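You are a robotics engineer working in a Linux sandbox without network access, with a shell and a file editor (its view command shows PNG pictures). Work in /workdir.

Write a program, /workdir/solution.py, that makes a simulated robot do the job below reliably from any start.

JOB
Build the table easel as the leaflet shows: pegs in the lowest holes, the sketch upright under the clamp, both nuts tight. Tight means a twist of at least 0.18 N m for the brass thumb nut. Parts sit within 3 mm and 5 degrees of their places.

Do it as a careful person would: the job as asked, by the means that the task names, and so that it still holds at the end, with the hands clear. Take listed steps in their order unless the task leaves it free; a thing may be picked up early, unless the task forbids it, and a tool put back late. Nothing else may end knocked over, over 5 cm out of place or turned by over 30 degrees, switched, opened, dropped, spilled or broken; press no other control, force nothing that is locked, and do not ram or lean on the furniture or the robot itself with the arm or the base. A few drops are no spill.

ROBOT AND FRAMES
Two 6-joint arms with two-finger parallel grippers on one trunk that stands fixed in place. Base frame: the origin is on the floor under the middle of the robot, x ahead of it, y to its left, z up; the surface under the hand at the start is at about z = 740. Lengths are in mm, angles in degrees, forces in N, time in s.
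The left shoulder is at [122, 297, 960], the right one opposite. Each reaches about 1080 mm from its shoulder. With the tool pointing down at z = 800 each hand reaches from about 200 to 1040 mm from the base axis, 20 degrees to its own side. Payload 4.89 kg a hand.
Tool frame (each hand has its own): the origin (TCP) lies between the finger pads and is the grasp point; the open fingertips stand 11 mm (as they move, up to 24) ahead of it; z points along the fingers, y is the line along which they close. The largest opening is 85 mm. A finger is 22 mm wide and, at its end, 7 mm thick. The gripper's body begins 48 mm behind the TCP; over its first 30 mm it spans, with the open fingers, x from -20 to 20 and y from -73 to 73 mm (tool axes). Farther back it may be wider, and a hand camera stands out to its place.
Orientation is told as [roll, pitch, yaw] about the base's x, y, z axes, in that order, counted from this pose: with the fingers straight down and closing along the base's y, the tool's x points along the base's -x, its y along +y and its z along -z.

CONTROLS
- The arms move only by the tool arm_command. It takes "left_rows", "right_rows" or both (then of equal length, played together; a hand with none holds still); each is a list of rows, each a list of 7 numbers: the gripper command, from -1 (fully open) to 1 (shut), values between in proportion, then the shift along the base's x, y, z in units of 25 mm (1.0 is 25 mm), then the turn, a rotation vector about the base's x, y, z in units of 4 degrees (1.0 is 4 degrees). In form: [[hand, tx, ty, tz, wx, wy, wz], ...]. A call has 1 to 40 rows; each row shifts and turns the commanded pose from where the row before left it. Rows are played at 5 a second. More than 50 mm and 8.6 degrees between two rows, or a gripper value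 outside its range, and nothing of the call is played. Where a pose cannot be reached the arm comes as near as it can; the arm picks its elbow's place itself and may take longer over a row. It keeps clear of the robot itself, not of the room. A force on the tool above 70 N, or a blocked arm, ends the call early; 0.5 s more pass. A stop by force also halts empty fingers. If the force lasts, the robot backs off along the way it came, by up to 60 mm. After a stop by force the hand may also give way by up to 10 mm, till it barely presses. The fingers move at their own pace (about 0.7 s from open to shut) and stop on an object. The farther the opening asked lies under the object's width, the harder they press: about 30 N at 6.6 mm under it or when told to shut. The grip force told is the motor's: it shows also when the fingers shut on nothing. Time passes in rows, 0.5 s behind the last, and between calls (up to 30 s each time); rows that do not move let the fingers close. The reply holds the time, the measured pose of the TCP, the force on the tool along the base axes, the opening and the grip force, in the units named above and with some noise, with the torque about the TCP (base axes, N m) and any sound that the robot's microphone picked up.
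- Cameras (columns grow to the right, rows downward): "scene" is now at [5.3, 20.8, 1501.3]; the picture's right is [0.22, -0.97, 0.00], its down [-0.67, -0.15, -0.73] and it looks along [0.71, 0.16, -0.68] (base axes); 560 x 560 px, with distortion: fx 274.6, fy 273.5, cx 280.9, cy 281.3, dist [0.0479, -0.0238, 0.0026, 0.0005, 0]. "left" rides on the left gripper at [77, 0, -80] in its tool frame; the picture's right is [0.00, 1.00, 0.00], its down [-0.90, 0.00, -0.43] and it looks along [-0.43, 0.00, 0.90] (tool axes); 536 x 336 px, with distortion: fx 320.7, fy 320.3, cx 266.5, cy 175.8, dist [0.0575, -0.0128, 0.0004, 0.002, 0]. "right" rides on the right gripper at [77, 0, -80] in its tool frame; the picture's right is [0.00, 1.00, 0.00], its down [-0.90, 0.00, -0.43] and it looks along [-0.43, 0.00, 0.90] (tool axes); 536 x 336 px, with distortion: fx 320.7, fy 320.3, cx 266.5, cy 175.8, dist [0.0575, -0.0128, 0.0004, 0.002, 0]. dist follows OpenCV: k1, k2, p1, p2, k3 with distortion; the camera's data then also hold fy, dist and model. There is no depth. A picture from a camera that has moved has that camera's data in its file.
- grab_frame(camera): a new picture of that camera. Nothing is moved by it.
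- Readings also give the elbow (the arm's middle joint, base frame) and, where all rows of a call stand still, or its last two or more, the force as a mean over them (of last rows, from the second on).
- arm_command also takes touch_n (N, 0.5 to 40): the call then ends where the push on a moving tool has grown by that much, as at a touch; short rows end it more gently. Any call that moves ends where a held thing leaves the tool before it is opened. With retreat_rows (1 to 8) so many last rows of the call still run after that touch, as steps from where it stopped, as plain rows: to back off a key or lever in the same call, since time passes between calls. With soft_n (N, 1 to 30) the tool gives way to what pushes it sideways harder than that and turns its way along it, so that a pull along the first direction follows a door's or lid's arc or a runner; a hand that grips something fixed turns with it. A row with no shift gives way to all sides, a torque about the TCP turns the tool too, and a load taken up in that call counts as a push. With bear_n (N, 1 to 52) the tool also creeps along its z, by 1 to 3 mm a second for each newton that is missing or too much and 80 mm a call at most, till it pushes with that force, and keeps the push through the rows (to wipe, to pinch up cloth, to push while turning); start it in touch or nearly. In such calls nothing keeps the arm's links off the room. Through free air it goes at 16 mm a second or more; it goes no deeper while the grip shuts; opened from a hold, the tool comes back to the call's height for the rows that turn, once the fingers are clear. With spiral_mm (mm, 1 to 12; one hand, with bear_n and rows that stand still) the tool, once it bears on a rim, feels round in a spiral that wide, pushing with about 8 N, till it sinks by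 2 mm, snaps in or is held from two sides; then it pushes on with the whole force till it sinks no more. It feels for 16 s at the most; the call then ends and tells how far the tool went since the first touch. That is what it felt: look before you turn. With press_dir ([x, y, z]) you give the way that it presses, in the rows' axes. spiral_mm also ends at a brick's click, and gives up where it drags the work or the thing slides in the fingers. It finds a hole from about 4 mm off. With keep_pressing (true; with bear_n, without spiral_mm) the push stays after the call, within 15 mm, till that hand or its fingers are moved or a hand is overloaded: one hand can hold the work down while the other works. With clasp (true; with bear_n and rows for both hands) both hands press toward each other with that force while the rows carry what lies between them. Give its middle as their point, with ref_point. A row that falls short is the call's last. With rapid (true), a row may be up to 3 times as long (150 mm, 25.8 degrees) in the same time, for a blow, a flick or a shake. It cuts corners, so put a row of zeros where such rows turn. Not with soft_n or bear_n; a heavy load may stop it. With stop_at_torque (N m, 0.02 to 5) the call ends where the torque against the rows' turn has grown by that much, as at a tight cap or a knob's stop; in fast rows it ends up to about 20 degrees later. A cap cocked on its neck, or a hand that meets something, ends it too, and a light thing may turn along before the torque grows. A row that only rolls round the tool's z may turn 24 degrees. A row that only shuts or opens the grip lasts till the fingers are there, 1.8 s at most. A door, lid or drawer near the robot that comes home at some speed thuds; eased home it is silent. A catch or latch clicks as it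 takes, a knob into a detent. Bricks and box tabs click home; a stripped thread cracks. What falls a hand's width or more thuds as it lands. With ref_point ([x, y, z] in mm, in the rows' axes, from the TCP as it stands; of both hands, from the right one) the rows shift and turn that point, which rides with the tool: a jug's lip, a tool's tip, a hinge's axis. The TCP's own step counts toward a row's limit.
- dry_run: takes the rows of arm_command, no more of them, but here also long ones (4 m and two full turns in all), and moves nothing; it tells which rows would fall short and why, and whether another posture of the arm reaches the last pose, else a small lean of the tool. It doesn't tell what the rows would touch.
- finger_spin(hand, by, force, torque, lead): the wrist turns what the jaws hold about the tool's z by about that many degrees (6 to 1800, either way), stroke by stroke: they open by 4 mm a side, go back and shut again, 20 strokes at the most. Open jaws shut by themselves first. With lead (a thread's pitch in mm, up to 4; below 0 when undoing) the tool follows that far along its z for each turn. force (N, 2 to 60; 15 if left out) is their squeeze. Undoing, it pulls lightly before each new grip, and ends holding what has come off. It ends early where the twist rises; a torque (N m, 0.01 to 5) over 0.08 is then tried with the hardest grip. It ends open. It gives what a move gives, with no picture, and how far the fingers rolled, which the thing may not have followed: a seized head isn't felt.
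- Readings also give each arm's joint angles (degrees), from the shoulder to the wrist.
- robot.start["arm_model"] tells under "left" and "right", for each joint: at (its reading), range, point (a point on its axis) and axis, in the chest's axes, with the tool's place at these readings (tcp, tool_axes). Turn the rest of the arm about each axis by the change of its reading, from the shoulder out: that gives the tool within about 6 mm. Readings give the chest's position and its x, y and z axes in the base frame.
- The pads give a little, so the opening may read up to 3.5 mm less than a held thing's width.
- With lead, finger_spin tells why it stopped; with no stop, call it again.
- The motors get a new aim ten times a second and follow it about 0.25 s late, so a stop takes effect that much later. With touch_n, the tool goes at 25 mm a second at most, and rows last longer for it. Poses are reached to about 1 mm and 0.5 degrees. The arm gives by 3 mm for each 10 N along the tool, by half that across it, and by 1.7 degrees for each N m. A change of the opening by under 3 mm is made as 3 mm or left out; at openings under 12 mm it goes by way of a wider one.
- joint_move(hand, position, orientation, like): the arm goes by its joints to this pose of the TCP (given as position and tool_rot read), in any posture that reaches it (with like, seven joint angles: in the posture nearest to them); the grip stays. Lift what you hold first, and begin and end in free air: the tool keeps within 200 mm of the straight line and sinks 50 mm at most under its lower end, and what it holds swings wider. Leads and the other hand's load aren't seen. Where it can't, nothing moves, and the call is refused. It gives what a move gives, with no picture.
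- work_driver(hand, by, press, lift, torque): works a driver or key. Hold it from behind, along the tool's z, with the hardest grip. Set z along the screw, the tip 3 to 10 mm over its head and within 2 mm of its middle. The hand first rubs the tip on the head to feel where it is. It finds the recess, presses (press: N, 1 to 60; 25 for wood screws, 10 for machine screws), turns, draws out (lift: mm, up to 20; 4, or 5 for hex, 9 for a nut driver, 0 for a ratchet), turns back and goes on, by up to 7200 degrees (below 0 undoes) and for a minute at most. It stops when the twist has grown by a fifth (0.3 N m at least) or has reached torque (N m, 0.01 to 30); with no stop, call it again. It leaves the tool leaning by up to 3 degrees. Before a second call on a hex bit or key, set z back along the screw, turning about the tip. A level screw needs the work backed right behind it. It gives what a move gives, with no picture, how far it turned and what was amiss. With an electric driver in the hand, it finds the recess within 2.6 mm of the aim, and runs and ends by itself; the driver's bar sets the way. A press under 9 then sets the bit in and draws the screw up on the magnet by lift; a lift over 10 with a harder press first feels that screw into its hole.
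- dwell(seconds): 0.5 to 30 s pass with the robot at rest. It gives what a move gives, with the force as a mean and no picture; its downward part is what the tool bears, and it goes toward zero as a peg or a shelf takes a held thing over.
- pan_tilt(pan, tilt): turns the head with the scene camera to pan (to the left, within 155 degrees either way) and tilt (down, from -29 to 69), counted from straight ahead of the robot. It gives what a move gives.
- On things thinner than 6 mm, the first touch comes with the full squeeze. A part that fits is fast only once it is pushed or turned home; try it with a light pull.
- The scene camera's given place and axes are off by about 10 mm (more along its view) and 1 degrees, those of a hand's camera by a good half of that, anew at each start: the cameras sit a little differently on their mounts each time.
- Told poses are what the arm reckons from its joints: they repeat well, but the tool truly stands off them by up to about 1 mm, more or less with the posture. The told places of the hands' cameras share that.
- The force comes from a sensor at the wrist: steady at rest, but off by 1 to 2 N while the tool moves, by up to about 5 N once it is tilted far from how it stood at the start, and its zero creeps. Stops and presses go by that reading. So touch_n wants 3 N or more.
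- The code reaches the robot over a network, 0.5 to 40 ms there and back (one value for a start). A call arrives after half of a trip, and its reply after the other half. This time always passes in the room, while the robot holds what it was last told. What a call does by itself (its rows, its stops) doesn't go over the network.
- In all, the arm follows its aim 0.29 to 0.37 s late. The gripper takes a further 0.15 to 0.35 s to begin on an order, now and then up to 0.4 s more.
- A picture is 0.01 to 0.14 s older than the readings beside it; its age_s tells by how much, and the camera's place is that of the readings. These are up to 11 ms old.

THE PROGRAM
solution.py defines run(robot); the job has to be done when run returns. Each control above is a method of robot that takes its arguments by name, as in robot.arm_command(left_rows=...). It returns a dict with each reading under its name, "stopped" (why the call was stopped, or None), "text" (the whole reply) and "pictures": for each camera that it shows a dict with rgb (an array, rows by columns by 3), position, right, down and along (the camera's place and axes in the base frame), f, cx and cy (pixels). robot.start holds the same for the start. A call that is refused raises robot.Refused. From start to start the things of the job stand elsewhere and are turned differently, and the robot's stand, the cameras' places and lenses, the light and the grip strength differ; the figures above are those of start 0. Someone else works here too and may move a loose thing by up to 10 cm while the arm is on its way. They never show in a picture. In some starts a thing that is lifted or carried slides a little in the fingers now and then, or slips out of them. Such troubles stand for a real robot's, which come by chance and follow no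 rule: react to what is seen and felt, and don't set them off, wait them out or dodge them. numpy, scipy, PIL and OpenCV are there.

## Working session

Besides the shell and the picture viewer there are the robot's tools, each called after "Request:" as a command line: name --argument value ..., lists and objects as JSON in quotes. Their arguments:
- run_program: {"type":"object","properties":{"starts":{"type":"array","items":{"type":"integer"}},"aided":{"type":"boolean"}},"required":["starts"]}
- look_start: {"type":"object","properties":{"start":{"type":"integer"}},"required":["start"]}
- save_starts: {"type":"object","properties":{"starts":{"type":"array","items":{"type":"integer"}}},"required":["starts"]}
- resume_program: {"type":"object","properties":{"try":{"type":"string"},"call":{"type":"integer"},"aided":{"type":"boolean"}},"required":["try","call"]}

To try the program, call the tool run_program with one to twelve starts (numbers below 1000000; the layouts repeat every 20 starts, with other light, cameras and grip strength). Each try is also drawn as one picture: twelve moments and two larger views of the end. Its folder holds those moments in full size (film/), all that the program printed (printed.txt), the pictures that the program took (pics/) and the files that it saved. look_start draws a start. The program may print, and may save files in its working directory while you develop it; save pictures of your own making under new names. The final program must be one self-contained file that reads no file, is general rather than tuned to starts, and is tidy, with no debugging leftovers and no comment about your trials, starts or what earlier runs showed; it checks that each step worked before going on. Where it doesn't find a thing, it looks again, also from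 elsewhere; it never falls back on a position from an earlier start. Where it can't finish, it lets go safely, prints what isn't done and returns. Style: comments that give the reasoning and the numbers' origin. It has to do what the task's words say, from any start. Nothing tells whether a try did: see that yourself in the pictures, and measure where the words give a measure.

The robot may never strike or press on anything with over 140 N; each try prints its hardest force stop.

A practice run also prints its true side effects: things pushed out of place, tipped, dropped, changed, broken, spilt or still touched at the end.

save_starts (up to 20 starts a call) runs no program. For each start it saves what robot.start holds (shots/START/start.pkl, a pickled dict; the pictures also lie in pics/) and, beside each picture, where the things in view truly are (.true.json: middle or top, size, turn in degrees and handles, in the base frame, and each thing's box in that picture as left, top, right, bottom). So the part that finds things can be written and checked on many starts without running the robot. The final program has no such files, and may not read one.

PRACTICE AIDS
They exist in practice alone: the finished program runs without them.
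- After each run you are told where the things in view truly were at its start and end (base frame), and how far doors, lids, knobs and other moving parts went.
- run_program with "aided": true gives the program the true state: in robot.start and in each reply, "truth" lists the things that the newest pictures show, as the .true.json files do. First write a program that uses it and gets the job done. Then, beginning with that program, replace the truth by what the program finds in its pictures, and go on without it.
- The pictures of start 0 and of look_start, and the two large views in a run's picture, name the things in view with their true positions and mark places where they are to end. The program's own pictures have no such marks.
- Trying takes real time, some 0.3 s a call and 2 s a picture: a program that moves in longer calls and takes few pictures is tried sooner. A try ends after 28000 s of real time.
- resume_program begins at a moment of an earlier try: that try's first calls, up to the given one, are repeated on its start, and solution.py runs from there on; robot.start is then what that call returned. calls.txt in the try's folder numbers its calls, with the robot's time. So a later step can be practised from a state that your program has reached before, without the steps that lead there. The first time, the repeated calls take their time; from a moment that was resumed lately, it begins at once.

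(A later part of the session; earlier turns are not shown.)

```bash
cd /workdir/dev && cat p7_sight.py p8_hands.py
```

```text
# ---------------------------------------------------------------------------
# Finding things: by colour in a plan of the table, then exactly by their edges.
# ---------------------------------------------------------------------------
TEAL, GREY, WOOD, DARK, BRASS, UNKNOWN = range(6)
# How far a resting thing's pose may be off, in mm and degrees. From afar, its height is better
# taken from what it lies on; close up, the arm's own error of up to 1 mm shows in it.
FROM_AFAR = (10, 10, 1e-3, 1e-3, 1e-3, 5)
CLOSE_UP = (10, 10, 0.7, 1e-3, 1e-3, 5)

# Kind: colour, the heights it may lie at, and the ways it can rest. The first of each is
# how the kit is laid out; the others count once the thing has fallen or is missed.
# Big things come first, as what they cover is left out of the search for the next.
LOOKS = {
    "base": (WOOD, [0], [shift()]),
    "leaflet": (GREY, [0], [shift()]),
    "canvas": (GREY, [8, 0], [shift(), rx(90), rx(-90)]),
    "block": (DARK, [0], [shift()]),
    "ledge": (WOOD, [0], [shift(), rx(173), rx(90), rx(-90)]),
    "clamp": (WOOD, [0], [shift(), FLIP, rx(90), rx(-90)]),
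    "upright": (WOOD, [0], [ry(90) @ rz(90), ry(90)]),
    "rail": (WOOD, [0], [shift(), rx(90)]),
    "cup": (GREY, [0], [shift(), FLIP, ry(90)]),
    "nut": (BRASS, [20, 0], [shift(), FLIP]),
    "washer": (BRASS, [28, 19, 0], [shift()]),
    "peg": (DARK, [0, 18], [shift(), ry(90)]),
}


def colours(view):
    """Each pixel's colour class. Against the table top, the first two tints are about
    (0.32, 0) for white and steel, (0.52, -0.33) for beech, (0.56, -0.22) for walnut and
    (0.58, -0.8) for brass; beech is lighter than the table and walnut darker."""
    red, blue, light = np.moveaxis(view.tints() - view.arm.teal, 2, 0)
    warm = (red > 0.2) & (blue < -0.22 * red)
    return np.select([view.blind, warm & (blue < -0.55), warm & (light > -0.15), warm, red > 0.18],
                     [UNKNOWN, BRASS, WOOD, DARK, GREY], TEAL).astype(np.uint8)


def share(traces):
    """The share of the edge points that have a step within a pixel."""
    miss = np.concatenate([t.miss for t in traces])
    return (np.abs(miss) < 1).sum() / (len(miss) + 3)


def fit(views, things, pivot, sigma, screens=(), reaches=(8, 4, 2.5)):
    """The move, along and about the pivot's axes, that lays the things on their edges
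    together, and the share of the edges that are then met."""
    def move(x):
        return pivot @ twist(x) @ inv(pivot)

    pairs = list(itertools.product(views, things))
    x, traces = adjust([(v, t.shape, [*screens, *(s for o in things if o is not t for s in o.solids())]) for v, t in pairs],
                       lambda x: [inv(v.pose) @ move(x) @ t.pose for v, t in pairs], sigma, reaches)
    return move(x), share(traces)


def sketch_seen(views, pose):
    """From -1 to 1: whether the canvas's front shows the yellow lemons over the blue band.
    Its edges look the same from all sides, so this tells its front and its top."""
    votes = []
    for view in views:
        if unit(apply(inv(pose), view.pose[:3, 3]))[1] < -0.2:
            blue = view.tints()[..., 1] - view.arm.teal[1]
            for xs, z, low, high in (((-35, -20, 15, 30), 52, -9, -0.4), ((-80, -70, 70, 80), 9, 0.15, 9)):
                uv = view.project(apply(pose, [(x, -8, z) for x in xs]))
                votes += [low < blue[int(v), int(u)] < high for u, v in uv[view.shows(uv)]]
    return (2 * sum(votes) - len(votes)) / (len(votes) + 2)


def figure(kind, rest):
    """A resting thing from above: its pose under the middle of its biggest solid's top,
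    and that top's length, width and height."""
    if kind == "leaflet":       # it slopes, so only the strip along its foot is at one height
        return shift(0, -20, 0), 425, 40, 10
    solids = placed(SHAPES[kind], rest)
    floor = min(corners(*s)[:, 2].min() for s in solids)
    points = corners(*max(solids, key=lambda s: round(np.prod(s[1]))))
    length, width = np.ptp(points[:, :2], axis=0)
    if kind in ROUND and abs(rest[2, 2]) > 0.9:     # from the inscribed square to one of equal area
        length = width = 1.26 * width
    return moved(rest, [*-points[:, :2].mean(0), -floor]), length, width, points[:, 2].max() - floor


class Plan:
    """The table from above, pieced together from several views."""
    CELL = 2.0
    XS, YS = np.arange(300, 1260, CELL), np.arange(-760, 840, CELL)

    def __init__(self, views, table):
        self.views, self.table = views, table
        self.labels = [colours(v) for v in views]
        # The table top is the hull of the biggest teal patch; all beside it is left out.
        patches, n = ndimage.label(ndimage.binary_opening(self.layer({TEAL: 1}, 0) > 0.5, iterations=3))
        if not n:
            raise Trouble("the table is not in view")
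        cells = np.argwhere(patches == 1 + np.bincount(patches.ravel())[1:].argmax())
        self.top = cv2.convexHull(cells.astype(np.int32))[:, 0] * self.CELL + [self.XS[0], self.YS[0]]
        for view, label in zip(views, self.labels):
            hits = view.at_height(np.indices(label.shape[::-1]).T, table)
            label[(inset(self.top, hits[:, :2]) < 0).reshape(label.shape)] = UNKNOWN

    def layer(self, worth, height):
        """For each cell at that height, the mean worth of the colours that the views show."""
        worth = np.array([worth.get(colour, 0) for colour in range(UNKNOWN + 1)], np.float32)
        coarse = [axis.reshape(-1, 8).mean(1) for axis in (self.XS, self.YS)]
        grid = np.stack(np.meshgrid(*coarse, self.table + height, indexing="ij"), -1).reshape(-1, 3)
        votes, seen = 0.0, 0.0
        for view, label in zip(self.views, self.labels):
            uv = view.project(grid).astype(np.float32).reshape(len(coarse[0]), -1, 2)
            cells = cv2.remap(label, cv2.resize(uv, (len(self.YS), len(self.XS))), None, cv2.INTER_NEAREST,
                              borderValue=UNKNOWN)
            votes, seen = votes + worth[cells], seen + (cells != UNKNOWN)
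        return (votes / (seen + 0.2)).astype(np.float32)

    def search(self, colour, length, width, height):
        """Up to four places where a patch of that colour and size stands out from a 6 mm band
        round it, each with a score that is 1 for a full patch on the bare table."""
        layer = self.layer({TEAL: -0.5, DARK: -0.5 * (colour == BRASS), colour: 0.5}, height)
        space = min(2 + 0.1 * width, 8)
        sizes = [tuple(int((s + 2 * g) / self.CELL) | 1 for s in (width, length)) for g in (0, space, space + 6)]
        areas = np.prod(sizes, axis=1).astype(np.float32)
        side = int(np.hypot(*layer.shape))
        peaks = []
        for yaw in np.arange(0, 180, 4) if length > 1.3 * width else [0]:
            M = cv2.getRotationMatrix2D((layer.shape[1] / 2, layer.shape[0] / 2), -yaw, 1)
            M[:, 2] += (side - np.array(layer.shape[::-1])) / 2
            turned = cv2.warpAffine(layer, M, (side, side))
            inner, middle, outer = (cv2.boxFilter(turned, -1, s, normalize=False) for s in sizes)
            scores = inner / areas[0] - (outer - middle) / (areas[2] - areas[1])
            for _ in range(4):
                _, score, _, at = cv2.minMaxLoc(scores)
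                cv2.circle(scores, at, sizes[1][0], -1, -1)
                j, i = cv2.invertAffineTransform(M) @ [*at, 1]
                peaks.append((score, shift(self.XS[0] + i * self.CELL, self.YS[0] + j * self.CELL, self.table) @ rz(yaw)))
        peaks.sort(key=lambda peak: -peak[0])
        kept = []
        for score, place in peaks:
            if score > max(0.12, 0.75 * peaks[0][0]) and all(gap(place, other)[0] > 0.5 * length for _, other in kept):
                kept.append((score, place))
        return kept[:4]

    def candidates(self, kind, anywhere):
        """Likely poses of a thing: the patch's score and place, and the pose under it."""
        colour, heights, rests = LOOKS[kind]
        for lift, rest in itertools.product(*([heights, rests] if anywhere else [heights[:1], rests[:1]])):
            under, length, width, height = figure(kind, rest)
            for score, place in self.search(colour, length, width, lift + height):
                for yaw in (0, 180) if length > 1.3 * width else [0]:
                    yield score, place @ rz(yaw) @ shift(0, 0, lift), under

    def find(self, kind, screens, anywhere=False):
        """The best candidate's merit, from 0 to 1, and its pose."""
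        best = 0, None
        for score, place, under in self.candidates(kind, anywhere):
            move, edges = fit(self.views, [Thing(kind, place @ under)], place, FROM_AFAR, screens)
            pose = move @ place @ under
            merit = np.sqrt(score * edges) + (0.2 * sketch_seen(self.views, pose) if kind == "canvas" else 0)
            best = max(best, (merit, pose), key=lambda found: found[0])
        return best

    def brass(self, pose):
        """How much of a 12 mm square, 6 mm over the pose, shows brass."""
        i, j = ((pose[:2, 3] - [self.XS[0], self.YS[0]]) / self.CELL).astype(int)
        return self.layer({BRASS: 1}, pose[2, 3] + 6 - self.table)[i - 3:i + 4, j - 3:j + 4].mean()

    def strike_out(self, thing):
        """Leave out of further searches what a found thing accounts for."""
        for view, label in zip(self.views, self.labels):
            own = True if thing.kind in ("leaflet", "canvas", "holder", "cup") else label == LOOKS[thing.kind][0]
            label[view.covered(thing.solids(), 3) & own] = UNKNOWN


def inset(polygon, points):
    """How far each point lies inside a convex polygon that runs anticlockwise."""
    inward = unit(np.roll(polygon, -1, 0) - polygon)[:, ::-1] * [-1, 1]
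    return (points @ inward.T - (polygon * inward).sum(1)).min(1)


def calibrate(arm, views, base, screens=()):
    """Measure the camera's mount and the base's pose together from views of the base, and
    in a second round also from the finger pads, which tie the camera to the TCP. Each view
    may be off by the arm's own error: 0.5 mm and 0.1 degrees. Returns the base's pose and
    the share of its edges that were met."""
    for reaches in ((20, 14, 8, 4, 2.5), (5, 2.5, 2.5)):
        pads = [copy.copy(v) for v in views if len(reaches) == 3]
        for view in pads:
            view.blind = np.zeros_like(view.blind)

        def base_at(x):
            return base @ shift(*x[6:9]) @ rz(x[9])

        def poses(x):
            camera = arm.mount @ twist(x[:6])
            return [inv(v.tool @ twist(slip) @ camera) @ base_at(x)
                    for v, slip in zip(views, x[10:].reshape(-1, 6))] + [inv(camera)] * len(pads)

        sightings = [(v, SHAPES["base"], screens) for v in views]
        sightings += [(v, pad_shape(v.width), ()) for v in pads]
        sigma = [5, 5, 8, 0.8, 0.8, 0.8, 10, 10, 1.5, 3] + [0.5, 0.5, 0.5, 0.1, 0.1, 0.1] * len(views)
        x, traces = adjust(sightings, poses, sigma, reaches)
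        base, arm.mount = base_at(x), arm.mount @ twist(x[:6])
        for view in views:
            view.hang()
    return base, share(traces[:len(views)])


# ---------------------------------------------------------------------------
# Taking things and setting them down.
# ---------------------------------------------------------------------------
HOVER = 55.0        # the hand stops this high over a grip, where its camera sees the thing
ENOUGH, AMPLE = 4.0, 14.0       # clearances: the least that is taken, and the most that counts


class Grip:
    """The tool's pose in a thing's frame.

    The fingers come down the floor's z and close along its y; their lowest corner ends at
    its origin. lean tips the hand about the closing line, above 0 with the camera up. cant
    tips it sideways, which gains 4 mm of reach a degree; the thing then rights itself
    between the pads. cost says how much less the grip is liked, in mm of clearance.
    """

    def __init__(self, floor, width, lean, cant, cost):
        lean_lift, cant_lift = np.abs(np.sin(np.radians([lean, cant]))) * [11, width / 2 + 12]
        tips = floor @ shift(0, 0, lean_lift + cant_lift)
        hand = DOWN @ ry(lean) @ shift(0, 0, -tip_reach(width))
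        self.tool, self.entry = tips @ hand, tips @ rx(cant) @ hand
        self.width, self.cost = width, cost
        self.builds = cost < 10     # the dearer ones only serve to bring a thing nearer


def all_round(step):
    return [rz(a) for a in range(0, 360, step)]


@functools.lru_cache(maxsize=None)
def grips(kind):
    """The fingertips stay 1.5 mm over what a thing lies on."""
    def plain(floor, width, cost=0, cants=(0, -8, 8)):
        return [(floor @ way, width, lean, cant, cost + abs(lean) / 8 + abs(cant) / 2)
                for way in all_round(180) for lean in (0, -18, 18, -35, 35) for cant in cants]

    def along_post(z, half):
        return shift(0, half - 1.5, z) @ rx(90) @ rz(90)

    table = {
        "base": plain(SOCKETS @ shift(0, 0, -29), 38, cants=[0]),
        # The hand leans towards the stud, so that it is above the foot when the upright
        # stands, and the camera sees the foot. The less it leans, the lower it must hold.
        "upright": [(rz(a) @ along_post(z, half), width, lean, 0, cost)
                    for a, half, width in ((0, 8, 22), (90, 11, 16))
                    for z, lean, cost in ((96, 52, 0), (82, 40, 1), (70, 28, 3))]
        + plain(along_post(120, 8), 22, 10) + plain(rz(90) @ along_post(120, 11), 16, 10),
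        # Leaning, the hand is above the peg's axis at the hole, with the camera looking down on it.
        "peg": [(shift(6, 0, 23), 13.8, -22, 0, 0), (shift(5, 0, 22), 13.8, -40, 0, 3),
                (shift(0.3, 0, 21), 13.8, -62, 0, 6), (shift(0, 0, 24), 13.8, 0, 0, 10),
                (shift(-5, 0, 22), 13.8, 40, 0, 10), (shift(5.4, 0, 30) @ ry(-90), 13.8, 0, 0, 10)],
        # The hand cannot pass between the uprights, so it holds the ledge outside them.
        "ledge": [(shift(86 * side, -9, 1.5) @ rz(90 - 90 * side * np.sign(lean)), 50, lean, 0, cost)
                  for side in (-1, 1) for lean, cost in ((48, 0), (58, 2), (-38, 4))] + plain(shift(0, -9, 1.5), 50, 10),
        "canvas": plain(shift(0, 0, CANVAS[2] - 26), CANVAS[1], cants=[0]),
        "clamp": plain(shift(0, -9, -3.5), 50),
        "rail": plain(shift(0, 0, 1.5), 24),
        # Leaning, the pads take the washer near their lower corners.
        "washer": [(shift(0, 0, -4), 21, 0, 0, 0), (shift(5, 0, -5.5), 21, 22, 0, 2), (shift(-5, 0, -5.5), 21, -22, 0, 4),
                   (shift(0, 0, 0), 21, 0, 0, 8)],
        "nut": [(shift(0, 0, 2), 26.5, 0, 0, 0), (shift(0, 0, 2), 26.5, 25, 0, 10)],
        "cup": [(shift(0, 0, 22), 47, lean, 0, abs(lean) / 3) for lean in (0, -15, 15)],
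    }
    return [Grip(way @ floor, *rest) for floor, *rest in table[kind] for way in likenesses(kind)]


def likenesses(kind):
    """The turns after which a thing is as before."""
    return all_round(30 if kind in ROUND else 180 if kind in ("upright", "rail") else 360)


Hold = collections.namedtuple("Hold", "merit arm grip opening place source", defaults=[None] * 3)


class Hands(Room):
    def park(self, arm):
        if gap(arm.aim, arm.rest)[0] > 20:
            self.travel(arm, arm.rest)

    def loose(self, kind=None):
        return [t for t in self.things if t.place is None and t.kind in ([kind] if kind else MOVABLE)]

    def holds(self, thing, pose, among=None, but=()):
        """The ways to take a thing that rests at the pose, or to set it down there, best
        first; among: only these ways. Wide fingers forgive more, narrow ones fit in gaps."""
        found = []
        for arm in self.arms:
            obstacles = self.obstacles(arm, [thing, *but], [self.other(arm).rest])
            choice = [Hold(-g.cost, arm, g) for g in grips(thing.kind)] if among is None else among
            for hold in (h for h in choice if h.arm is arm):
                poses = [moved(pose @ hold.grip.entry, (0, 0, dz)) for dz in (0, 25, HOVER)]
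                if poses[0][2, 2] > -0.4 or self.room_along(arm, poses[:1], obstacles, hold.grip.width, close=True) < ENOUGH:
                    continue
                options = []
                for spare, cost in ((22, 0), (14, 2), (9, 5)):
                    width = hold.grip.width + spare
                    room = self.room_along(arm, poses, obstacles, width, close=True, enough=ENOUGH)
                    if room >= ENOUGH:
                        options.append((min(room, AMPLE) - cost + self.ease(arm, poses[2]), width))
                    if room == -np.inf or room >= AMPLE:
                        break
                if options:
                    merit, width = max(options)
                    found.append(hold._replace(merit=hold.merit + merit - AMPLE, opening=min(width, hold.opening or 85)))
        return sorted(found, key=lambda hold: -hold.merit)

    @staticmethod
    def ease(arm, T):
        """0 for a pose well inside the joints' ranges and on the arm's own side, else less."""
        return min(arm.slack(arm.posture(T)[0]) - 30, 0) / 6 + min(arm.sign * T[1, 3], 0) / 100

    def free_spots(self, thing, keep_off=()):
        """Poses in which the thing could rest as it does now, with 25 mm of bare table round
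        it; those in easy reach and near to it come first."""
        here = thing.middle()
        lowered = moved(thing.pose, (-here[0], -here[1], self.table - thing.outline()[:, 2].min()))
        taken = [t.footprint() for t in self.things if t is not thing] + list(keep_off)
        grid = sorted(itertools.product(range(420, 860, 30), range(-540, 570, 30)),
                      key=lambda p: abs(p[0] - 600) + 0.3 * abs(abs(p[1]) - 250) + 0.3 * np.hypot(*(p - here[:2])))
        for (x, y), yaw in itertools.product(grid, (0, 180, 90, -90, 45, -45, 135, -135)):
            trial = Thing(thing.kind, shift(x, y) @ rz(yaw) @ lowered)
            patch = trial.footprint(25)
            if inset(self.top, cv2.boxPoints(patch)).min() > 10 and not any(overlap(patch, t) for t in taken):
                yield trial.pose

    def shift_to(self, thing, spots, wanted=None):
        """Move a thing to the first of the spots that a hand can take it to, and where
        wanted(pose) holds."""
        first = self.holds(thing, thing.pose)
        for spot in itertools.islice(spots if first else (), 400):
            holds = self.holds(thing, spot, first)
            if holds and (wanted is None or wanted(spot)):
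                self.take(thing, holds[0])
                self.set_down(holds[0].arm, spot)
                return True
        return False

    def sight(self, arm, thing):
        """Find a resting thing exactly in a new picture."""
        view = arm.look()
        move, edges = fit([view], [thing], shift(*thing.middle()), CLOSE_UP, self.solids([thing]), (14, 8, 4, 2.5))
        log("sight", thing.kind, untwist(inv(shift(*thing.middle())) @ move @ shift(*thing.middle())), edges)  #DEV
        shot("sight_" + thing.kind, view, [Thing(thing.kind, move @ thing.pose)], self.solids([thing]))  #DEV
        if edges < 0.5:
            raise Trouble("the %s is not where it was" % thing.kind)
        thing.pose = move @ thing.pose

    def take(self, thing, hold):
        arm, grip = hold.arm, hold.grip
        log("take", thing.kind, arm.side, "merit %.1f cost %.1f opening %d" % (hold.merit, grip.cost, hold.opening))  #DEV
        self.park(self.other(arm))
        arm.opening = hold.opening
        self.travel(arm, moved(thing.pose @ grip.entry, (0, 0, HOVER)))
        self.sight(arm, thing)
        target = thing.pose @ grip.entry
        arm.way_out = moved(target, (0, 0, HOVER))
        arm.play(between(arm.aim, moved(target, (0, 0, HOVER - 5))) + between(arm.way_out, target, 5)[1:], touch_n=5)
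        log("  down", untwist(inv(target) @ arm.pose), arm.force, arm.reply["stopped"], extra(arm))  #DEV
        off = untwist(inv(target) @ arm.pose)
        if np.linalg.norm(off[:3]) > 3.5:
            raise Trouble("the fingers met something on the way down to the " + thing.kind)
        arm.jaws(0)
        log("  shut", untwist(inv(target) @ arm.pose), arm.width, arm.squeeze, arm.force)  #DEV
        if not -3.5 < arm.width - grip.width < 2:
            raise Trouble("the fingers did not close on the " + thing.kind)
        # The pads centre and square the thing; only a miss in their own plane remains.
        arm.load, thing.held = thing, inv(grip.tool @ twist(off * [1, 0, 1, 0, 1, 0]))
        arm.grip, arm.hold = grip, hold._replace(source=thing.pose)
        if arm.line(arm.way_out, 12):
            raise Trouble("the %s did not come up" % thing.kind)
        arm.way_out = None

    def in_hand(self, arm, view):
        """Measure how the load lies between the pads, in whose plane it may have slid."""
        thing = arm.load
        if arm.width < arm.grip.width - 3.5:
            raise Trouble("the %s has left the fingers" % thing.kind)
        screens = self.solids([thing])
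        pads = arm.pose @ shift(0, 0, 12)
        tilt = 0.3 if thing.kind in ROUND else 3       # too short to show their tilt well
        move, edges = fit([view], [thing], pads, (2, 0.3, 2, 0.3, tilt, 0.3), screens, (12, 6, 3, 2.5))
        log("  in hand", untwist(inv(pads) @ move @ pads), edges)  #DEV
        thing.held = inv(arm.pose) @ move @ thing.pose
        return edges

    def let_go(self, arm, way_out, spare=12):
        arm.jaws(arm.grip.width + spare)
        self.solids()
        arm.load.held = None
        arm.load, arm.way_out = None, way_out
        arm.line(way_out, 12)
        arm.way_out = None

    def set_down(self, arm, spot):
        thing = arm.load
        self.travel(arm, moved(spot @ inv(thing.held), (0, 0, HOVER - 15)))
        self.in_hand(arm, arm.look())
        target = spot @ inv(thing.held)
        arm.way_out = moved(target, (0, 0, HOVER))
        arm.play(between(arm.aim, moved(target, (0, 0, 25)), 8) + between(moved(target, (0, 0, 25)), moved(target, (0, 0, 4)), 4)
                 + between(moved(target, (0, 0, 4)), moved(target, (0, 0, -6)), 1), touch_n=4)
        log("  set down", arm.pose[:3, 3] - target[:3, 3], arm.force, arm.reply["stopped"])  #DEV
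        if arm.pose[2, 3] > target[2, 3] + 6:
            raise Trouble("the %s met something on the way down" % thing.kind)
        self.let_go(arm, arm.way_out)


def overlap(a, b):
    return cv2.rotatedRectangleIntersection(a, b)[0] > 0
```

```bash
cd /workdir/dev && cat p9_job.py
```

```text
# ---------------------------------------------------------------------------
# The job.
# ---------------------------------------------------------------------------
# The leaflet's steps: each part, and its place in the base's frame.
STEPS = [("upright", FEET @ shift(side * SPAN)) for side in (1, -1)]
STEPS += [("peg", EASEL @ shift(side * SPAN, 8, LOW_HOLE) @ rx(90)) for side in (1, -1)]
STEPS += [("ledge", EASEL @ shift(0, 0, LEDGE_Z)),
          ("canvas", EASEL @ shift(0, -16.5, LEDGE_Z + BOARD)),
          ("clamp", EASEL @ shift(0, 0, LEDGE_Z + BOARD + CANVAS[2])),
          ("rail", EASEL @ shift(0, 0, POST))]
STEPS += [(kind, EASEL @ shift(side * SPAN, 0, POST + BOARD + z)) for kind, z in (("washer", 0), ("nut", 2)) for side in (-1, 1)]
STEPS += [("cup", RECESS @ shift(0, 0, -9))]
COUNTS = collections.Counter(kind for kind, _ in STEPS)
MOVABLE = list(COUNTS)
LIGHT = ("upright", "peg", "ledge", "clamp", "rail", "cup")     # these may be laid aside
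RETREAT = 45.0      # how far the hand backs straight off a seated part

# How a part goes home along its own z. gates: how far from its place it must pass a rim, the
# first where it meets its mates; stop: how far from its place the fingers must leave it;
# push: the force that shows that it is home, in N; looks: where it is held while the camera
# measures the mates, as (lengthwise, towards the front, over the first gate). A board hides
# what is under it, so it is held aside, and lengthwise once so that the far stud shows too.
Fitting = collections.namedtuple("Fitting", "gates stop push looks")
FITTINGS = {
    "upright": Fitting([SOCKET_DEPTH], 0, 12, [(0, 0, 25), (0, 0, 5)]),
    "peg": Fitting([16], 0, 28, [(0, 0, 25), (0, 0, 5)]),
    "ledge": Fitting([STUD_TIP - LEDGE_Z, POST - LEDGE_Z], 0, 5, [(0, 42, 25)]),
    "canvas": Fitting([6], 0, 3, [(0, 15, 25)]),
    "clamp": Fitting([49, 21, 6], 0, 6, [(0, 55, 25), (70, 55, 25)]),
    "rail": Fitting([STUD_TIP - POST], 0, 6, [(0, 40, 25), (70, 40, 25)]),
    "washer": Fitting([10], 6, 3, [(0, 0, 27), (0, 25, 14), (0, -25, 14)]),
    "nut": Fitting([8], 0, 3, [(0, 0, 27), (0, 25, 14), (0, -25, 14)]),
    "cup": Fitting([9], 0, 4, [(0, 0, 40)]),
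}
# Where a part is tried again when it lands on a rim, in mm from the first aim. The narrowest
# lead-in, a stud's, catches it from 1.2 mm off, so these leave no gaps.
PROBES = [(0, 0)] + [(1.9 * np.cos(a), 1.9 * np.sin(a)) for a in np.radians([0, 180, 60, 240, 120, 300])]

# The camera's x, y (to the arm's own side) and height over the table, the tool's pitch and
# yaw, and the opening. Together the two arms' views cover the table from several sides.
SURVEY = [(560, 420, 540, 15, 0, 85), (730, 400, 500, -5, 0, 50), (780, 440, 450, 5, -75, 85),
          (680, 90, 490, -5, 0, 85), (540, 70, 520, 15, 0, 50), (620, 40, 450, 5, 70, 85)]
# Close views of the base: the tool's pitch and yaw, the distance and the opening.
CLOSE_UPS = [(0, 0, 400, 85), (-25, 70, 330, 60), (-30, 0, 280, 85), (-10, -45, 360, 60), (10, -90, 400, 85)]


class Job(Hands):
    base = None

    def built(self, kinds=None):
        return [t for t in self.things if t.place is not None and (kinds is None or t.kind in kinds)]

    def move_easel(self, move):
        for thing in self.built():
            thing.pose = move @ thing.pose

    # -- Looking ------------------------------------------------------------
    def tour(self, round_number):
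        """Views of the whole table; each further round takes them from other places. What
        stands there may be unknown, so the arms stay over the canvas and the leaflet."""
        unknown = [Thing("unknown", shift(x, 0, self.table), plain_shape((depth, 1600, height)))
                   for x, depth, height in ((600, 400, 140), (1100, 640, 275))]
        self.things += unknown
        dx, dy, dyaw = ((0, 0, 0), (-50, 70, 25), (20, -70, -25))[round_number % 3]
        views = []
        try:
            for arm in self.arms:
                self.park(self.other(arm))
                for x, y, height, pitch, yaw, arm.opening in SURVEY:
                    tool = rz(arm.sign * (yaw + dyaw)) @ ry(pitch) @ DOWN
                    eye = np.array([x + dx, arm.sign * (y + dy), self.table + height])
                    views += self.view_from(arm, moved(tool, eye - (tool @ CAMERA)[:3, 3]))
        finally:
            self.things = [t for t in self.things if t not in unknown]
        return views

    def view_from(self, arm, tool):
        """A list of one view, or of none if the arm cannot get there."""
        poses = self.route(arm, tool)
        return [] if poses is None or arm.play(poses) else [arm.look()]

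    def first_sight(self, views):
        """Learn the table's tints, and the cameras' mounts from the base, which way round
        ever its edges fit best."""
        for arm in self.arms:
            tints = np.vstack([v.tints()[~v.blind] for v in views if v.arm is arm])
            arm.teal = np.median(tints[tints[:, 0] < -0.13], 0)
        trials = []
        for _, place, under in Plan(views, self.table).candidates("base", False):
            results = []
            for arm in self.arms:
                arm.mount = CAMERA
                results.append((*calibrate(arm, [v for v in views if v.arm is arm], place @ under), arm.mount))
            trials.append((sum(edges for _, edges, _ in results) / 2, results))
        edges, results = max(trials, key=lambda trial: trial[0], default=(0, None))
        log("first sight", edges, [(untwist(inv(CAMERA) @ m), b[2, 3]) for b, _, m in results])  #DEV
        if edges < 0.6:
            raise Trouble("the base is not in sight")
        for arm, (_, _, mount) in zip(self.arms, results):
            arm.mount = mount
        for view in views:
            view.hang()
        self.table = np.mean([base[2, 3] for base, _, _ in results])
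        self.base = Thing("base", results[0][0])
        self.base.place = shift()
        self.things = [self.base]

    def survey(self, round_number):
        """Find the easel and all loose things anew."""
        views = self.tour(round_number)
        if self.base is None:
            self.first_sight(views)
        plan = Plan(views, self.table)
        if self.top is None:
            self.top = plan.top
        self.things = self.built()
        guesses = [self.base.pose] + [place @ under for _, place, under in plan.candidates("base", False)]
        fits = []
        for guess in guesses:
            parts = [Thing(t.kind, guess @ t.place) for t in self.things]
            move, edges = fit(views, parts, guess, FROM_AFAR, (), (14, 8, 4, 2.5))
            fits.append((edges, move @ guess))
        edges, pose = max(fits, key=lambda found: found[0])
        if edges < 0.4:
            raise Trouble("the easel is not in sight")
        self.move_easel(pose @ inv(self.base.pose))
        for thing in self.things:
            plan.strike_out(thing)

        def add(kind, pose):
            self.things.append(Thing(kind, pose))
            plan.strike_out(self.things[-1])

        def missing(kind):
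            return COUNTS.get(kind, 1) - sum(t.kind == kind for t in self.things)

        for kind in LOOKS:
            for _ in range(missing(kind)):
                merit, pose = plan.find(kind, self.solids())
                if merit < 0.6 and kind in MOVABLE:
                    merit, pose = plan.find(kind, self.solids(), anywhere=True)
                log("  found", kind, "%.2f" % merit, pose is not None and (pose[:3, 3], round(heading(pose[:3, 0]))))  #DEV
                if merit < 0.45:
                    break
                add(kind, pose)
                if kind == "canvas" and pose[2, 3] > self.table + 4 and pose[2, 2] > 0.9:
                    add("holder", moved(pose, (0, 0, -8)))
                if kind == "block":
                    self.things[-1].pose = block = max((pose, pose @ rz(180)), key=lambda T: sum(
                        plan.brass(T @ seat) for seat in SEATS["nut"] + SEATS["washer"]))
                    for small, seats in SEATS.items():
                        for seat in seats:
                            part = Thing(small, block @ seat)
                            move, edges = fit(views, [part], part.pose, (2, 2, 1e-3, 1e-3, 1e-3, 1e-3), self.solids())
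                            log("  seat", small, edges, plan.brass(part.pose))  #DEV
                            if missing(small) and (edges > 0.7 if small == "peg" else plan.brass(part.pose) > 0.35):
                                add(small, move @ part.pose)

    def measure(self):
        """Close views of the base fix each camera's mount more exactly than the far ones."""
        centre, heights = apply(self.base.pose, (0, 0, 30)), []
        for arm in self.arms:
            self.park(self.other(arm))
            views = []
            for pitch, yaw, distance, arm.opening in CLOSE_UPS:
                tool = rz(-arm.sign * yaw) @ ry(pitch) @ DOWN
                views += self.view_from(arm, moved(tool, centre - apply(tool @ CAMERA, (0, 0, distance))))
            mount = arm.mount
            pose, edges = calibrate(arm, views, self.base.pose, self.solids([self.base]))
            log("measure", arm.side, len(views), edges, untwist(inv(CAMERA) @ arm.mount), pose[:3, 3], heading(pose[:3, 0]))  #DEV
            if edges < 0.6:
                arm.mount = mount
                raise Trouble("the base is not where it was")
            self.base.pose = pose
            heights.append(pose[2, 3])
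        for thing in self.things:
            thing.pose = moved(thing.pose, (0, 0, np.mean(heights) - (pose[2, 3] if thing is self.base else self.table)))
        self.table = np.mean(heights)

    # -- Planning -----------------------------------------------------------
    def station(self, goal, tool, fitting, look=(0, 0, 25)):
        """The tool's pose for one of a fitting's looks; tool is its pose in the part's frame."""
        lengthwise, aside, height = look
        T = goal @ shift(0, 0, fitting.gates[0] + height) @ tool
        front = T[:3, 1] * (-1 if T[:3, 1] @ self.base.pose[:3, 1] > 0 else 1)
        return moved(T, aside * front + lengthwise * np.cross(T[:3, 1], goal[:3, 2]))

    def seatings(self, thing, place):
        """The arms and grips that can seat a thing, each with its best turn of the place."""
        fitting = FITTINGS[thing.kind]
        found = {}
        for arm in self.arms:
            obstacles = self.obstacles(arm, [thing], [self.other(arm).rest])

            def merit(goal, grip):
                way_in = [self.station(goal, grip.tool, fitting, fitting.looks[0])]
                way_in += [goal @ shift(0, 0, h) @ grip.tool for h in np.linspace(fitting.gates[0] + 8, fitting.stop, 4)]
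                # A peg is seen best, and the hand is highest, with the camera straight above it.
                if way_in[0][2, 2] > -0.3 or (thing.kind == "peg" and abs(way_in[0][2, 1]) > 0.2):
                    return -np.inf
                room = self.room_along(arm, way_in, obstacles, grip.width, close=True, enough=ENOUGH)
                if room >= ENOUGH:
                    way_out = [way_in[-1] @ shift(0, 0, -d) for d in (0, 20, RETREAT)]
                    room = min(room, self.room_along(arm, way_out, obstacles, grip.width + 12, close=True))
                return min(room, AMPLE) - AMPLE + self.ease(arm, way_in[0]) if room >= ENOUGH else -np.inf

            known = {}      # many pairs of grip and turn put the tool in the same pose
            for grip, way in itertools.product((g for g in grips(thing.kind) if g.builds), likenesses(thing.kind)):
                key = ((way @ grip.tool).round(3) + 0).tobytes()
                if key not in known:
                    known[key] = merit(self.base.pose @ place @ way, grip)
                if known[key] - grip.cost > found.get((arm, grip), [-np.inf])[0]:
                    found[arm, grip] = Hold(known[key] - grip.cost, arm, grip, None, place @ way)
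        return list(found.values())

    def best_way(self, kind, place):
        """The holds that can seat a part of that kind; and the best of them that can also
        take one where it lies, or None, with that part."""
        if not self.loose(kind):
            raise Trouble("no %s is in sight" % kind)
        among = self.seatings(self.loose(kind)[0], place)
        options = [(hold, thing) for thing in self.loose(kind) for hold in self.holds(thing, thing.pose, among)]
        return among, *max(options, key=lambda option: option[0].merit, default=(None, self.loose(kind)[0]))

    def rehearse(self, base_pose, skip=()):
        """Go through the steps in thought, with the base at that pose. Yields for each the
        room as it will then be and the result of best_way. The skipped things are left out."""
        stage = copy.copy(self)
        stage.base = Thing("base", base_pose)
        stage.things = [stage.base] + [t for t in self.things if t is not self.base and t not in skip]
        for kind, place in STEPS:
            if stage.loose(kind):
                among, hold, thing = stage.best_way(kind, place)
                yield stage, among, hold, thing
                stage.things.remove(thing)
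            stage.things.append(Thing(kind, base_pose @ place))
            stage.things[-1].place = place

    def base_spot(self):
        """Where to build: facing the robot and about 600 mm ahead, as the arms hardly reach
        the nuts beyond 700. Costs are in mm from there. Parts in the way can be laid aside;
        the block, the canvas and the leaflet stay where they are."""
        others = [(t, t.footprint()) for t in self.things if t is not self.base]
        wishes = [(shift(x, y, self.table) @ rz(yaw - 90), 0) for x in range(540, 730, 10)
                  for y in range(-160, 170, 10) for yaw in range(-30, 31, 10)] + [(self.base.pose, -60)]
        options = []
        for pose, cost in wishes:
            x, y, askew = pose[0, 3], pose[1, 3], abs(wrap(heading(pose[:3, 0]) + 90))
            cost += 0.5 * abs(x - 600) + 2 * max(x - 680, 0) + 0.2 * abs(y) + 0.5 * askew + 5 * max(askew - 30, 0)
            patch = Thing("base", pose).footprint(0 if pose is self.base.pose else 15)
            in_way = [t for t, other in others if overlap(patch, other)]
            if inset(self.top, cv2.boxPoints(patch)).min() > 0 and all(t.kind in LIGHT for t in in_way):
                options.append((cost + 40 * len(in_way), pose, in_way))
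        best, tried = (np.inf, None, None), []
        for cost, pose, in_way in sorted(options, key=lambda option: option[0]):
            if cost >= best[0] or len(tried) == 14:
                break
            if all(distance + 2 * angle > 45 for distance, angle in (gap(pose, other) for other in tried)):
                tried.append(pose)
                for _, among, hold, thing in self.rehearse(pose, in_way):
                    # A washer laid on the bare table is hard to take up again.
                    cost += 4 * max(-hold.merit - 6, 0) if hold else 50 if among and thing.kind != "washer" else 250
                    if cost >= best[0]:
                        break
                log("  spot", pose[:2, 3], round(heading(pose[:3, 0]) + 90), len(in_way), cost, thing.kind)  #DEV
                best = min(best, (cost, pose, in_way), key=lambda option: option[0])
        if best[1] is None:
            raise Trouble("there is no room for the base")
        return best[1:]

    def place_base(self):
        pose, in_way = self.base_spot()
        for thing in in_way:
            if not self.shift_to(thing, self.free_spots(thing, [Thing("base", pose).footprint(40)])):
                raise Trouble("the %s cannot be laid aside" % thing.kind)
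        if pose is not self.base.pose and not self.shift_to(self.base, [pose]):
            raise Trouble("the base cannot be moved")

    def prepare(self):
        """Move what the growing easel would bar from the hands, while it can still be had."""
        for stage, among, hold, thing in self.rehearse(self.base.pose):
            if hold is None and not stage.holds(thing, thing.pose):
                self.shift_to(thing, self.free_spots(thing, [self.base.footprint(40)]),
                              lambda spot: stage.holds(thing, spot, among))

    # -- Building -----------------------------------------------------------
    def build(self, kind, place):
        """Fetch a part and seat it. One that no grip takes straight there is first laid
        down where one does, or freed of a neighbour."""
        keep_off = [self.base.footprint(40)]
        for _ in range(3):
            among, hold, thing = self.best_way(kind, place)
            if hold:
                self.take(thing, hold)
                return self.seat(hold.arm, hold.place)
            if not among:
                break
            if any(self.shift_to(thing, self.free_spots(thing, keep_off), lambda spot: self.holds(thing, spot, among))
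                   for thing in self.loose(kind)):
                continue
            neighbours = [t for thing in self.loose(kind) if not self.holds(thing, thing.pose) for t in self.loose()
                          if t is not thing and t.kind in LIGHT and self.holds(thing, thing.pose, but=[t])]
            if not any(self.shift_to(t, self.free_spots(t, keep_off + [t.footprint(30)])) for t in neighbours):
                break
        raise Trouble("no hand can bring a %s to its place" % kind)

    def brace(self, arm, busy):
        """Press the base down while the other hand goes through the busy poses: a peg takes
        more force than the 6 N at which the base slides. With 48 N on the plate's front half,
        friction holds 40 N in line with the peg, and 20 N from the plate's far end."""
        obstacles = self.obstacles(arm, [self.base], busy)
        with_base = self.obstacles(arm, (), busy)
        peg_x = apply(inv(self.base.pose), busy[0][:3, 3])[0]
        points = [(x, y) for x in (-108, -75, -45, -15, 15, 45, 75, 108) for y in (-55, -35, -12)
                  if np.hypot(*RECESS[:2, 3] - (x, y)) > 32]
        ways = itertools.product(points, (15, 30, 42), range(0, 360, 30), range(0, 360, 45))
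        arm.opening, tried = 0, 0
        for (x, y), lean, towards, roll in sorted(ways, key=lambda way: abs(way[0][0] - peg_x) + 2 * way[1]):
            touch = self.base.pose @ shift(x, y, 18 + lean / 5) @ rz(towards) @ ry(lean) @ rz(roll) @ shift(0, 0, 24) @ DOWN
            poses = [moved(touch, (0, 0, dz)) for dz in (10, 30, 50)]
            if self.room_along(arm, poses, obstacles, 0, enough=12) < 12 or self.room_along(arm, poses, with_base, 0) < 5:
                continue
            poses, tried = self.route(arm, poses[-1]), tried + 1
            if poses is None and tried < 12:
                continue
            if poses is None or arm.play(poses):
                break
            log("  brace", round(peg_x), x, y, lean, towards, roll)  #DEV
            arm.way_out = arm.aim
            arm.line(moved(touch, (0, 0, 8)))
            arm.play([arm.aim] * 10, bear_n=48, press_dir=[0, 0, -1], keep_pressing=True)
            log("  braced", arm.pose[:3, 3] - touch[:3, 3], arm.force)  #DEV
            return
        raise Trouble("the free hand cannot hold the base")

    def sight_easel(self, views, but=None):
        easel = [t for t in self.built() if t is not but]
        self.move_easel(shift(0, 0, self.table - self.base.pose[2, 3]))
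        move, edges = fit(views, easel, self.base.pose, CLOSE_UP, self.solids(easel))
        log("  easel", untwist(inv(self.base.pose) @ move @ self.base.pose), edges)  #DEV
        if edges < 0.4:
            shot("lost", views[-1], easel, self.solids(easel))  #DEV
            raise Trouble("the easel is not where it was")
        self.move_easel(move)

    def line_up(self, arm, place, views):
        """Measure the load and its mates in the same pictures, so that the camera's own
        errors cancel, and return the pose that the load is to end in."""
        thing = arm.load
        views.append(arm.look())
        self.in_hand(arm, views[-1])
        views[-1].load = placed(thing.shape, arm.pose @ thing.held)
        if len(views) == 1:
            self.sight_easel(views)
        mates = sorted(self.built(["upright"]), key=lambda t: gap(t.place, place)[0])
        if thing.kind in ("upright", "cup"):
            mates = [self.base]
        elif thing.kind in ROUND:
            mates = mates[:1]
        for mate in mates:
            # An upright may lean any way within its play, which is 3 mm at its top.
            pivot, sigma = (self.base.pose @ place, (1.5, 1.5, 1, 0.3, 0.3, 0.3)) if mate is self.base else \
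                (mate.pose @ shift(0, 0, SOCKET_DEPTH / 2), (1.2, 1.2, 0.7, 0.6, 0.6, 0.3))
            move, edges = fit(views, [mate], pivot, sigma, self.solids([mate, thing]), (10, 5, 2.5))
            mate.pose = move @ mate.pose
            log("  mate", untwist(inv(pivot) @ move @ pivot), edges, "top", apply(inv(self.base.pose @ mate.place) @ mate.pose, (0, 0, POST)) - [0, 0, POST])  #DEV
        shot("line_" + thing.kind, views[-1], mates + [Thing(thing.kind, arm.pose @ thing.held)], self.solids(mates + [thing]))  #DEV
        one, two = (t.pose @ inv(t.place) @ place for t in (mates[0], mates[-1]))
        return one @ twist(untwist(inv(one) @ two) / 2)

    def press(self, arm, goal, fitting):
        """Go along the goal's z until the push is reached, in short steps at the gates,
        giving way to side forces. Returns how far the load then is from its place."""
        idle, twist0 = arm.force, arm.torque
        for _ in range(70):
            left = (inv(goal) @ arm.pose @ arm.load.held)[2, 3]
            force = (arm.force - idle) @ goal[:3, :3]
            log("    ", untwist(inv(goal) @ arm.pose @ arm.load.held), force, (arm.torque - twist0) @ goal[:3, :3], arm.width)  #DEV
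            # A snug part's friction grows with depth; at the first rim it is still under 9 N.
            push = min(fitting.push, 9) if left > fitting.gates[0] - 2 else fitting.push
            if force[2] > push or left < -4:
                break
            step = np.clip(min(left - gate - 1 for gate in fitting.gates + [0] if left > gate - 5), 2.5, 18)
            # The arm bends by 0.15 mm a newton sideways; under 1.5 N the reading is noise.
            give = np.where(np.abs(force[:2]) > 1.5, 0.15 * force[:2], 0)
            if arm.line(moved(arm.aim, goal[:3, :3] @ [*give, -step]), 4.5, touch_n=push + 4):
                log("    stopped", arm.reply["stopped"], arm.force)  #DEV
                break
        return (inv(goal) @ arm.pose @ arm.load.held)[2, 3]

    def insert(self, arm, goal, fitting):
        """Press the load home; where it lands on a rim, lift it and try beside that spot."""
        thing, height = arm.load, fitting.gates[0] + 2
        for dx, dy in PROBES:
            across = arm.pose[:3, 1]
            aim = moved(goal, dx * np.cross(goal[:3, 2], across) + dy * across)
            arm.settle(aim @ shift(0, 0, height) @ inv(thing.held))
            left = self.press(arm, aim, fitting)
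            if left < fitting.stop + 2.5 or thing.kind == "nut":
                return
            log("  stuck", dx, dy, left)  #DEV
            height = left + 3
            if min(abs(left - gate) for gate in fitting.gates) > 4:
                break
            arm.line(moved(arm.pose, 3 * goal[:3, 2]))
        raise Trouble("the %s sticks %.0f mm short of its place" % (thing.kind, left))

    def seat(self, arm, place):
        thing, fitting = arm.load, FITTINGS[arm.load.kind]
        helper, goal, views = self.other(arm), self.base.pose @ place, []

        def station(*look):
            return self.station(goal, inv(thing.held), fitting, *look)

        self.travel(arm, station(fitting.looks[0]))
        if thing.kind == "peg":
            home = goal @ inv(thing.held)
            self.brace(helper, [station(), home, home @ shift(0, 0, -RETREAT)])
        goal = self.line_up(arm, place, views)
        arm.way_out = station()
        for look in fitting.looks[1:]:
            poses = between(arm.aim, station(look), 12)
            if self.room_along(arm, poses, self.obstacles(arm), close=True) > ENOUGH and not arm.play(poses + poses[-1:]):
                goal = self.line_up(arm, place, views)
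        if any(fitting.looks[-1][:2]):
            arm.line(station((0, 0, 10)), 12)
        self.insert(arm, goal, fitting)
        if thing.kind == "nut":
            self.screw(arm)
        else:
            arm.line(moved(arm.pose, goal[:3, 2] * 0.5))
        self.let_go(arm, arm.pose @ shift(0, 0, -RETREAT))
        thing.place = EASEL @ inv(FEET) @ place if thing.kind == "upright" else place
        for part in self.built():
            part.pose = self.base.pose @ part.place
        if helper.way_out is not None:
            helper.line(helper.way_out)
            helper.way_out = None
            self.park(helper)
        view = arm.look()
        self.sight_easel([view], thing)
        move, edges = fit([view], [thing], thing.pose, (2, 2, 4, 1, 1, 1), self.solids([thing]))
        log("  result", untwist(inv(thing.pose) @ move @ thing.pose), edges)  #DEV
        shot("done_" + thing.kind, view, [t for t in self.built() if t is not thing] + [Thing(thing.kind, move @ thing.pose)])  #DEV

    def screw(self, arm):
        for _ in range(4):
            top = arm.pose
            arm.read(arm.robot.finger_spin(hand=arm.side, by=1800, force=20, torque=0.28, lead=1.0))
            arm.aim = arm.pose
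            log("    spin", untwist(inv(top) @ arm.pose), arm.width, arm.force, arm.torque)  #DEV
            if arm.reply["stopped"]:
                break

    # -- After a mishap -----------------------------------------------------
    def clear_hands(self):
        """Back out of close quarters, and put down what a hand still holds."""
        for arm in self.arms:
            if arm.load and arm.width < arm.grip.width - 3.5:
                self.things.remove(arm.load)
                arm.load = None
            if arm.way_out is not None:
                if not arm.load and arm.squeeze > 10 and arm.width > 1:
                    arm.jaws(arm.width + 12)
                arm.line(arm.way_out, 8)
                arm.way_out = None
        for arm in self.arms:
            if arm.load:
                self.park(self.other(arm))
                self.put_away(arm)

    def put_away(self, arm):
        """Set the load down as it lay before: where it came from, or on the bare table."""
        thing, hold = arm.load, arm.hold
        stand_in = Thing(thing.kind, hold.source)
        spots = itertools.chain([hold.source] * (thing.kind != "canvas"), self.free_spots(stand_in, [self.base.footprint(40)]))
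        for spot in itertools.islice(spots, 400):
            if self.holds(thing, spot, [hold]):
                return self.set_down(arm, spot)
        raise Trouble("there is no room to put the %s down" % thing.kind)


def run(robot):
    job = Job(robot)
    tasks = [("setting the base", job.place_base), ("measuring", job.measure), ("making room", job.prepare)]
    tasks += [("fitting the " + kind, functools.partial(job.build, kind, place)) for kind, place in STEPS]
    troubles, unsure = 0, True
    DEV["W"], total = job, len(tasks)  #DEV
    if RESUME: del tasks[:restore(job, pickle.loads(base64.b64decode(RESUME)))]; unsure = False  #DEV
    while tasks and troubles < 4:
        try:
            if unsure:
                job.clear_hands()
                job.survey(troubles)
                unsure = False
                checkpoint(job, total - len(tasks))  #DEV
            tasks[0][1]()
            del tasks[0]
            checkpoint(job, total - len(tasks))  #DEV
            if total - len(tasks) >= STOP: return  #DEV
        except (Trouble, robot.Refused) as trouble:
            print("While %s: %s." % (tasks[0][0], trouble))
            log("TROUBLE", trouble); [shot("trouble", a.look(), [t for t in job.things if t.kind in SHAPES]) for a in job.arms if gap(a.pose, a.rest)[0] > 30]  #DEV
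            if STRICT: return  #DEV
            troubles, unsure = troubles + 1, True
    for arm in job.arms:
        job.park(arm)
```

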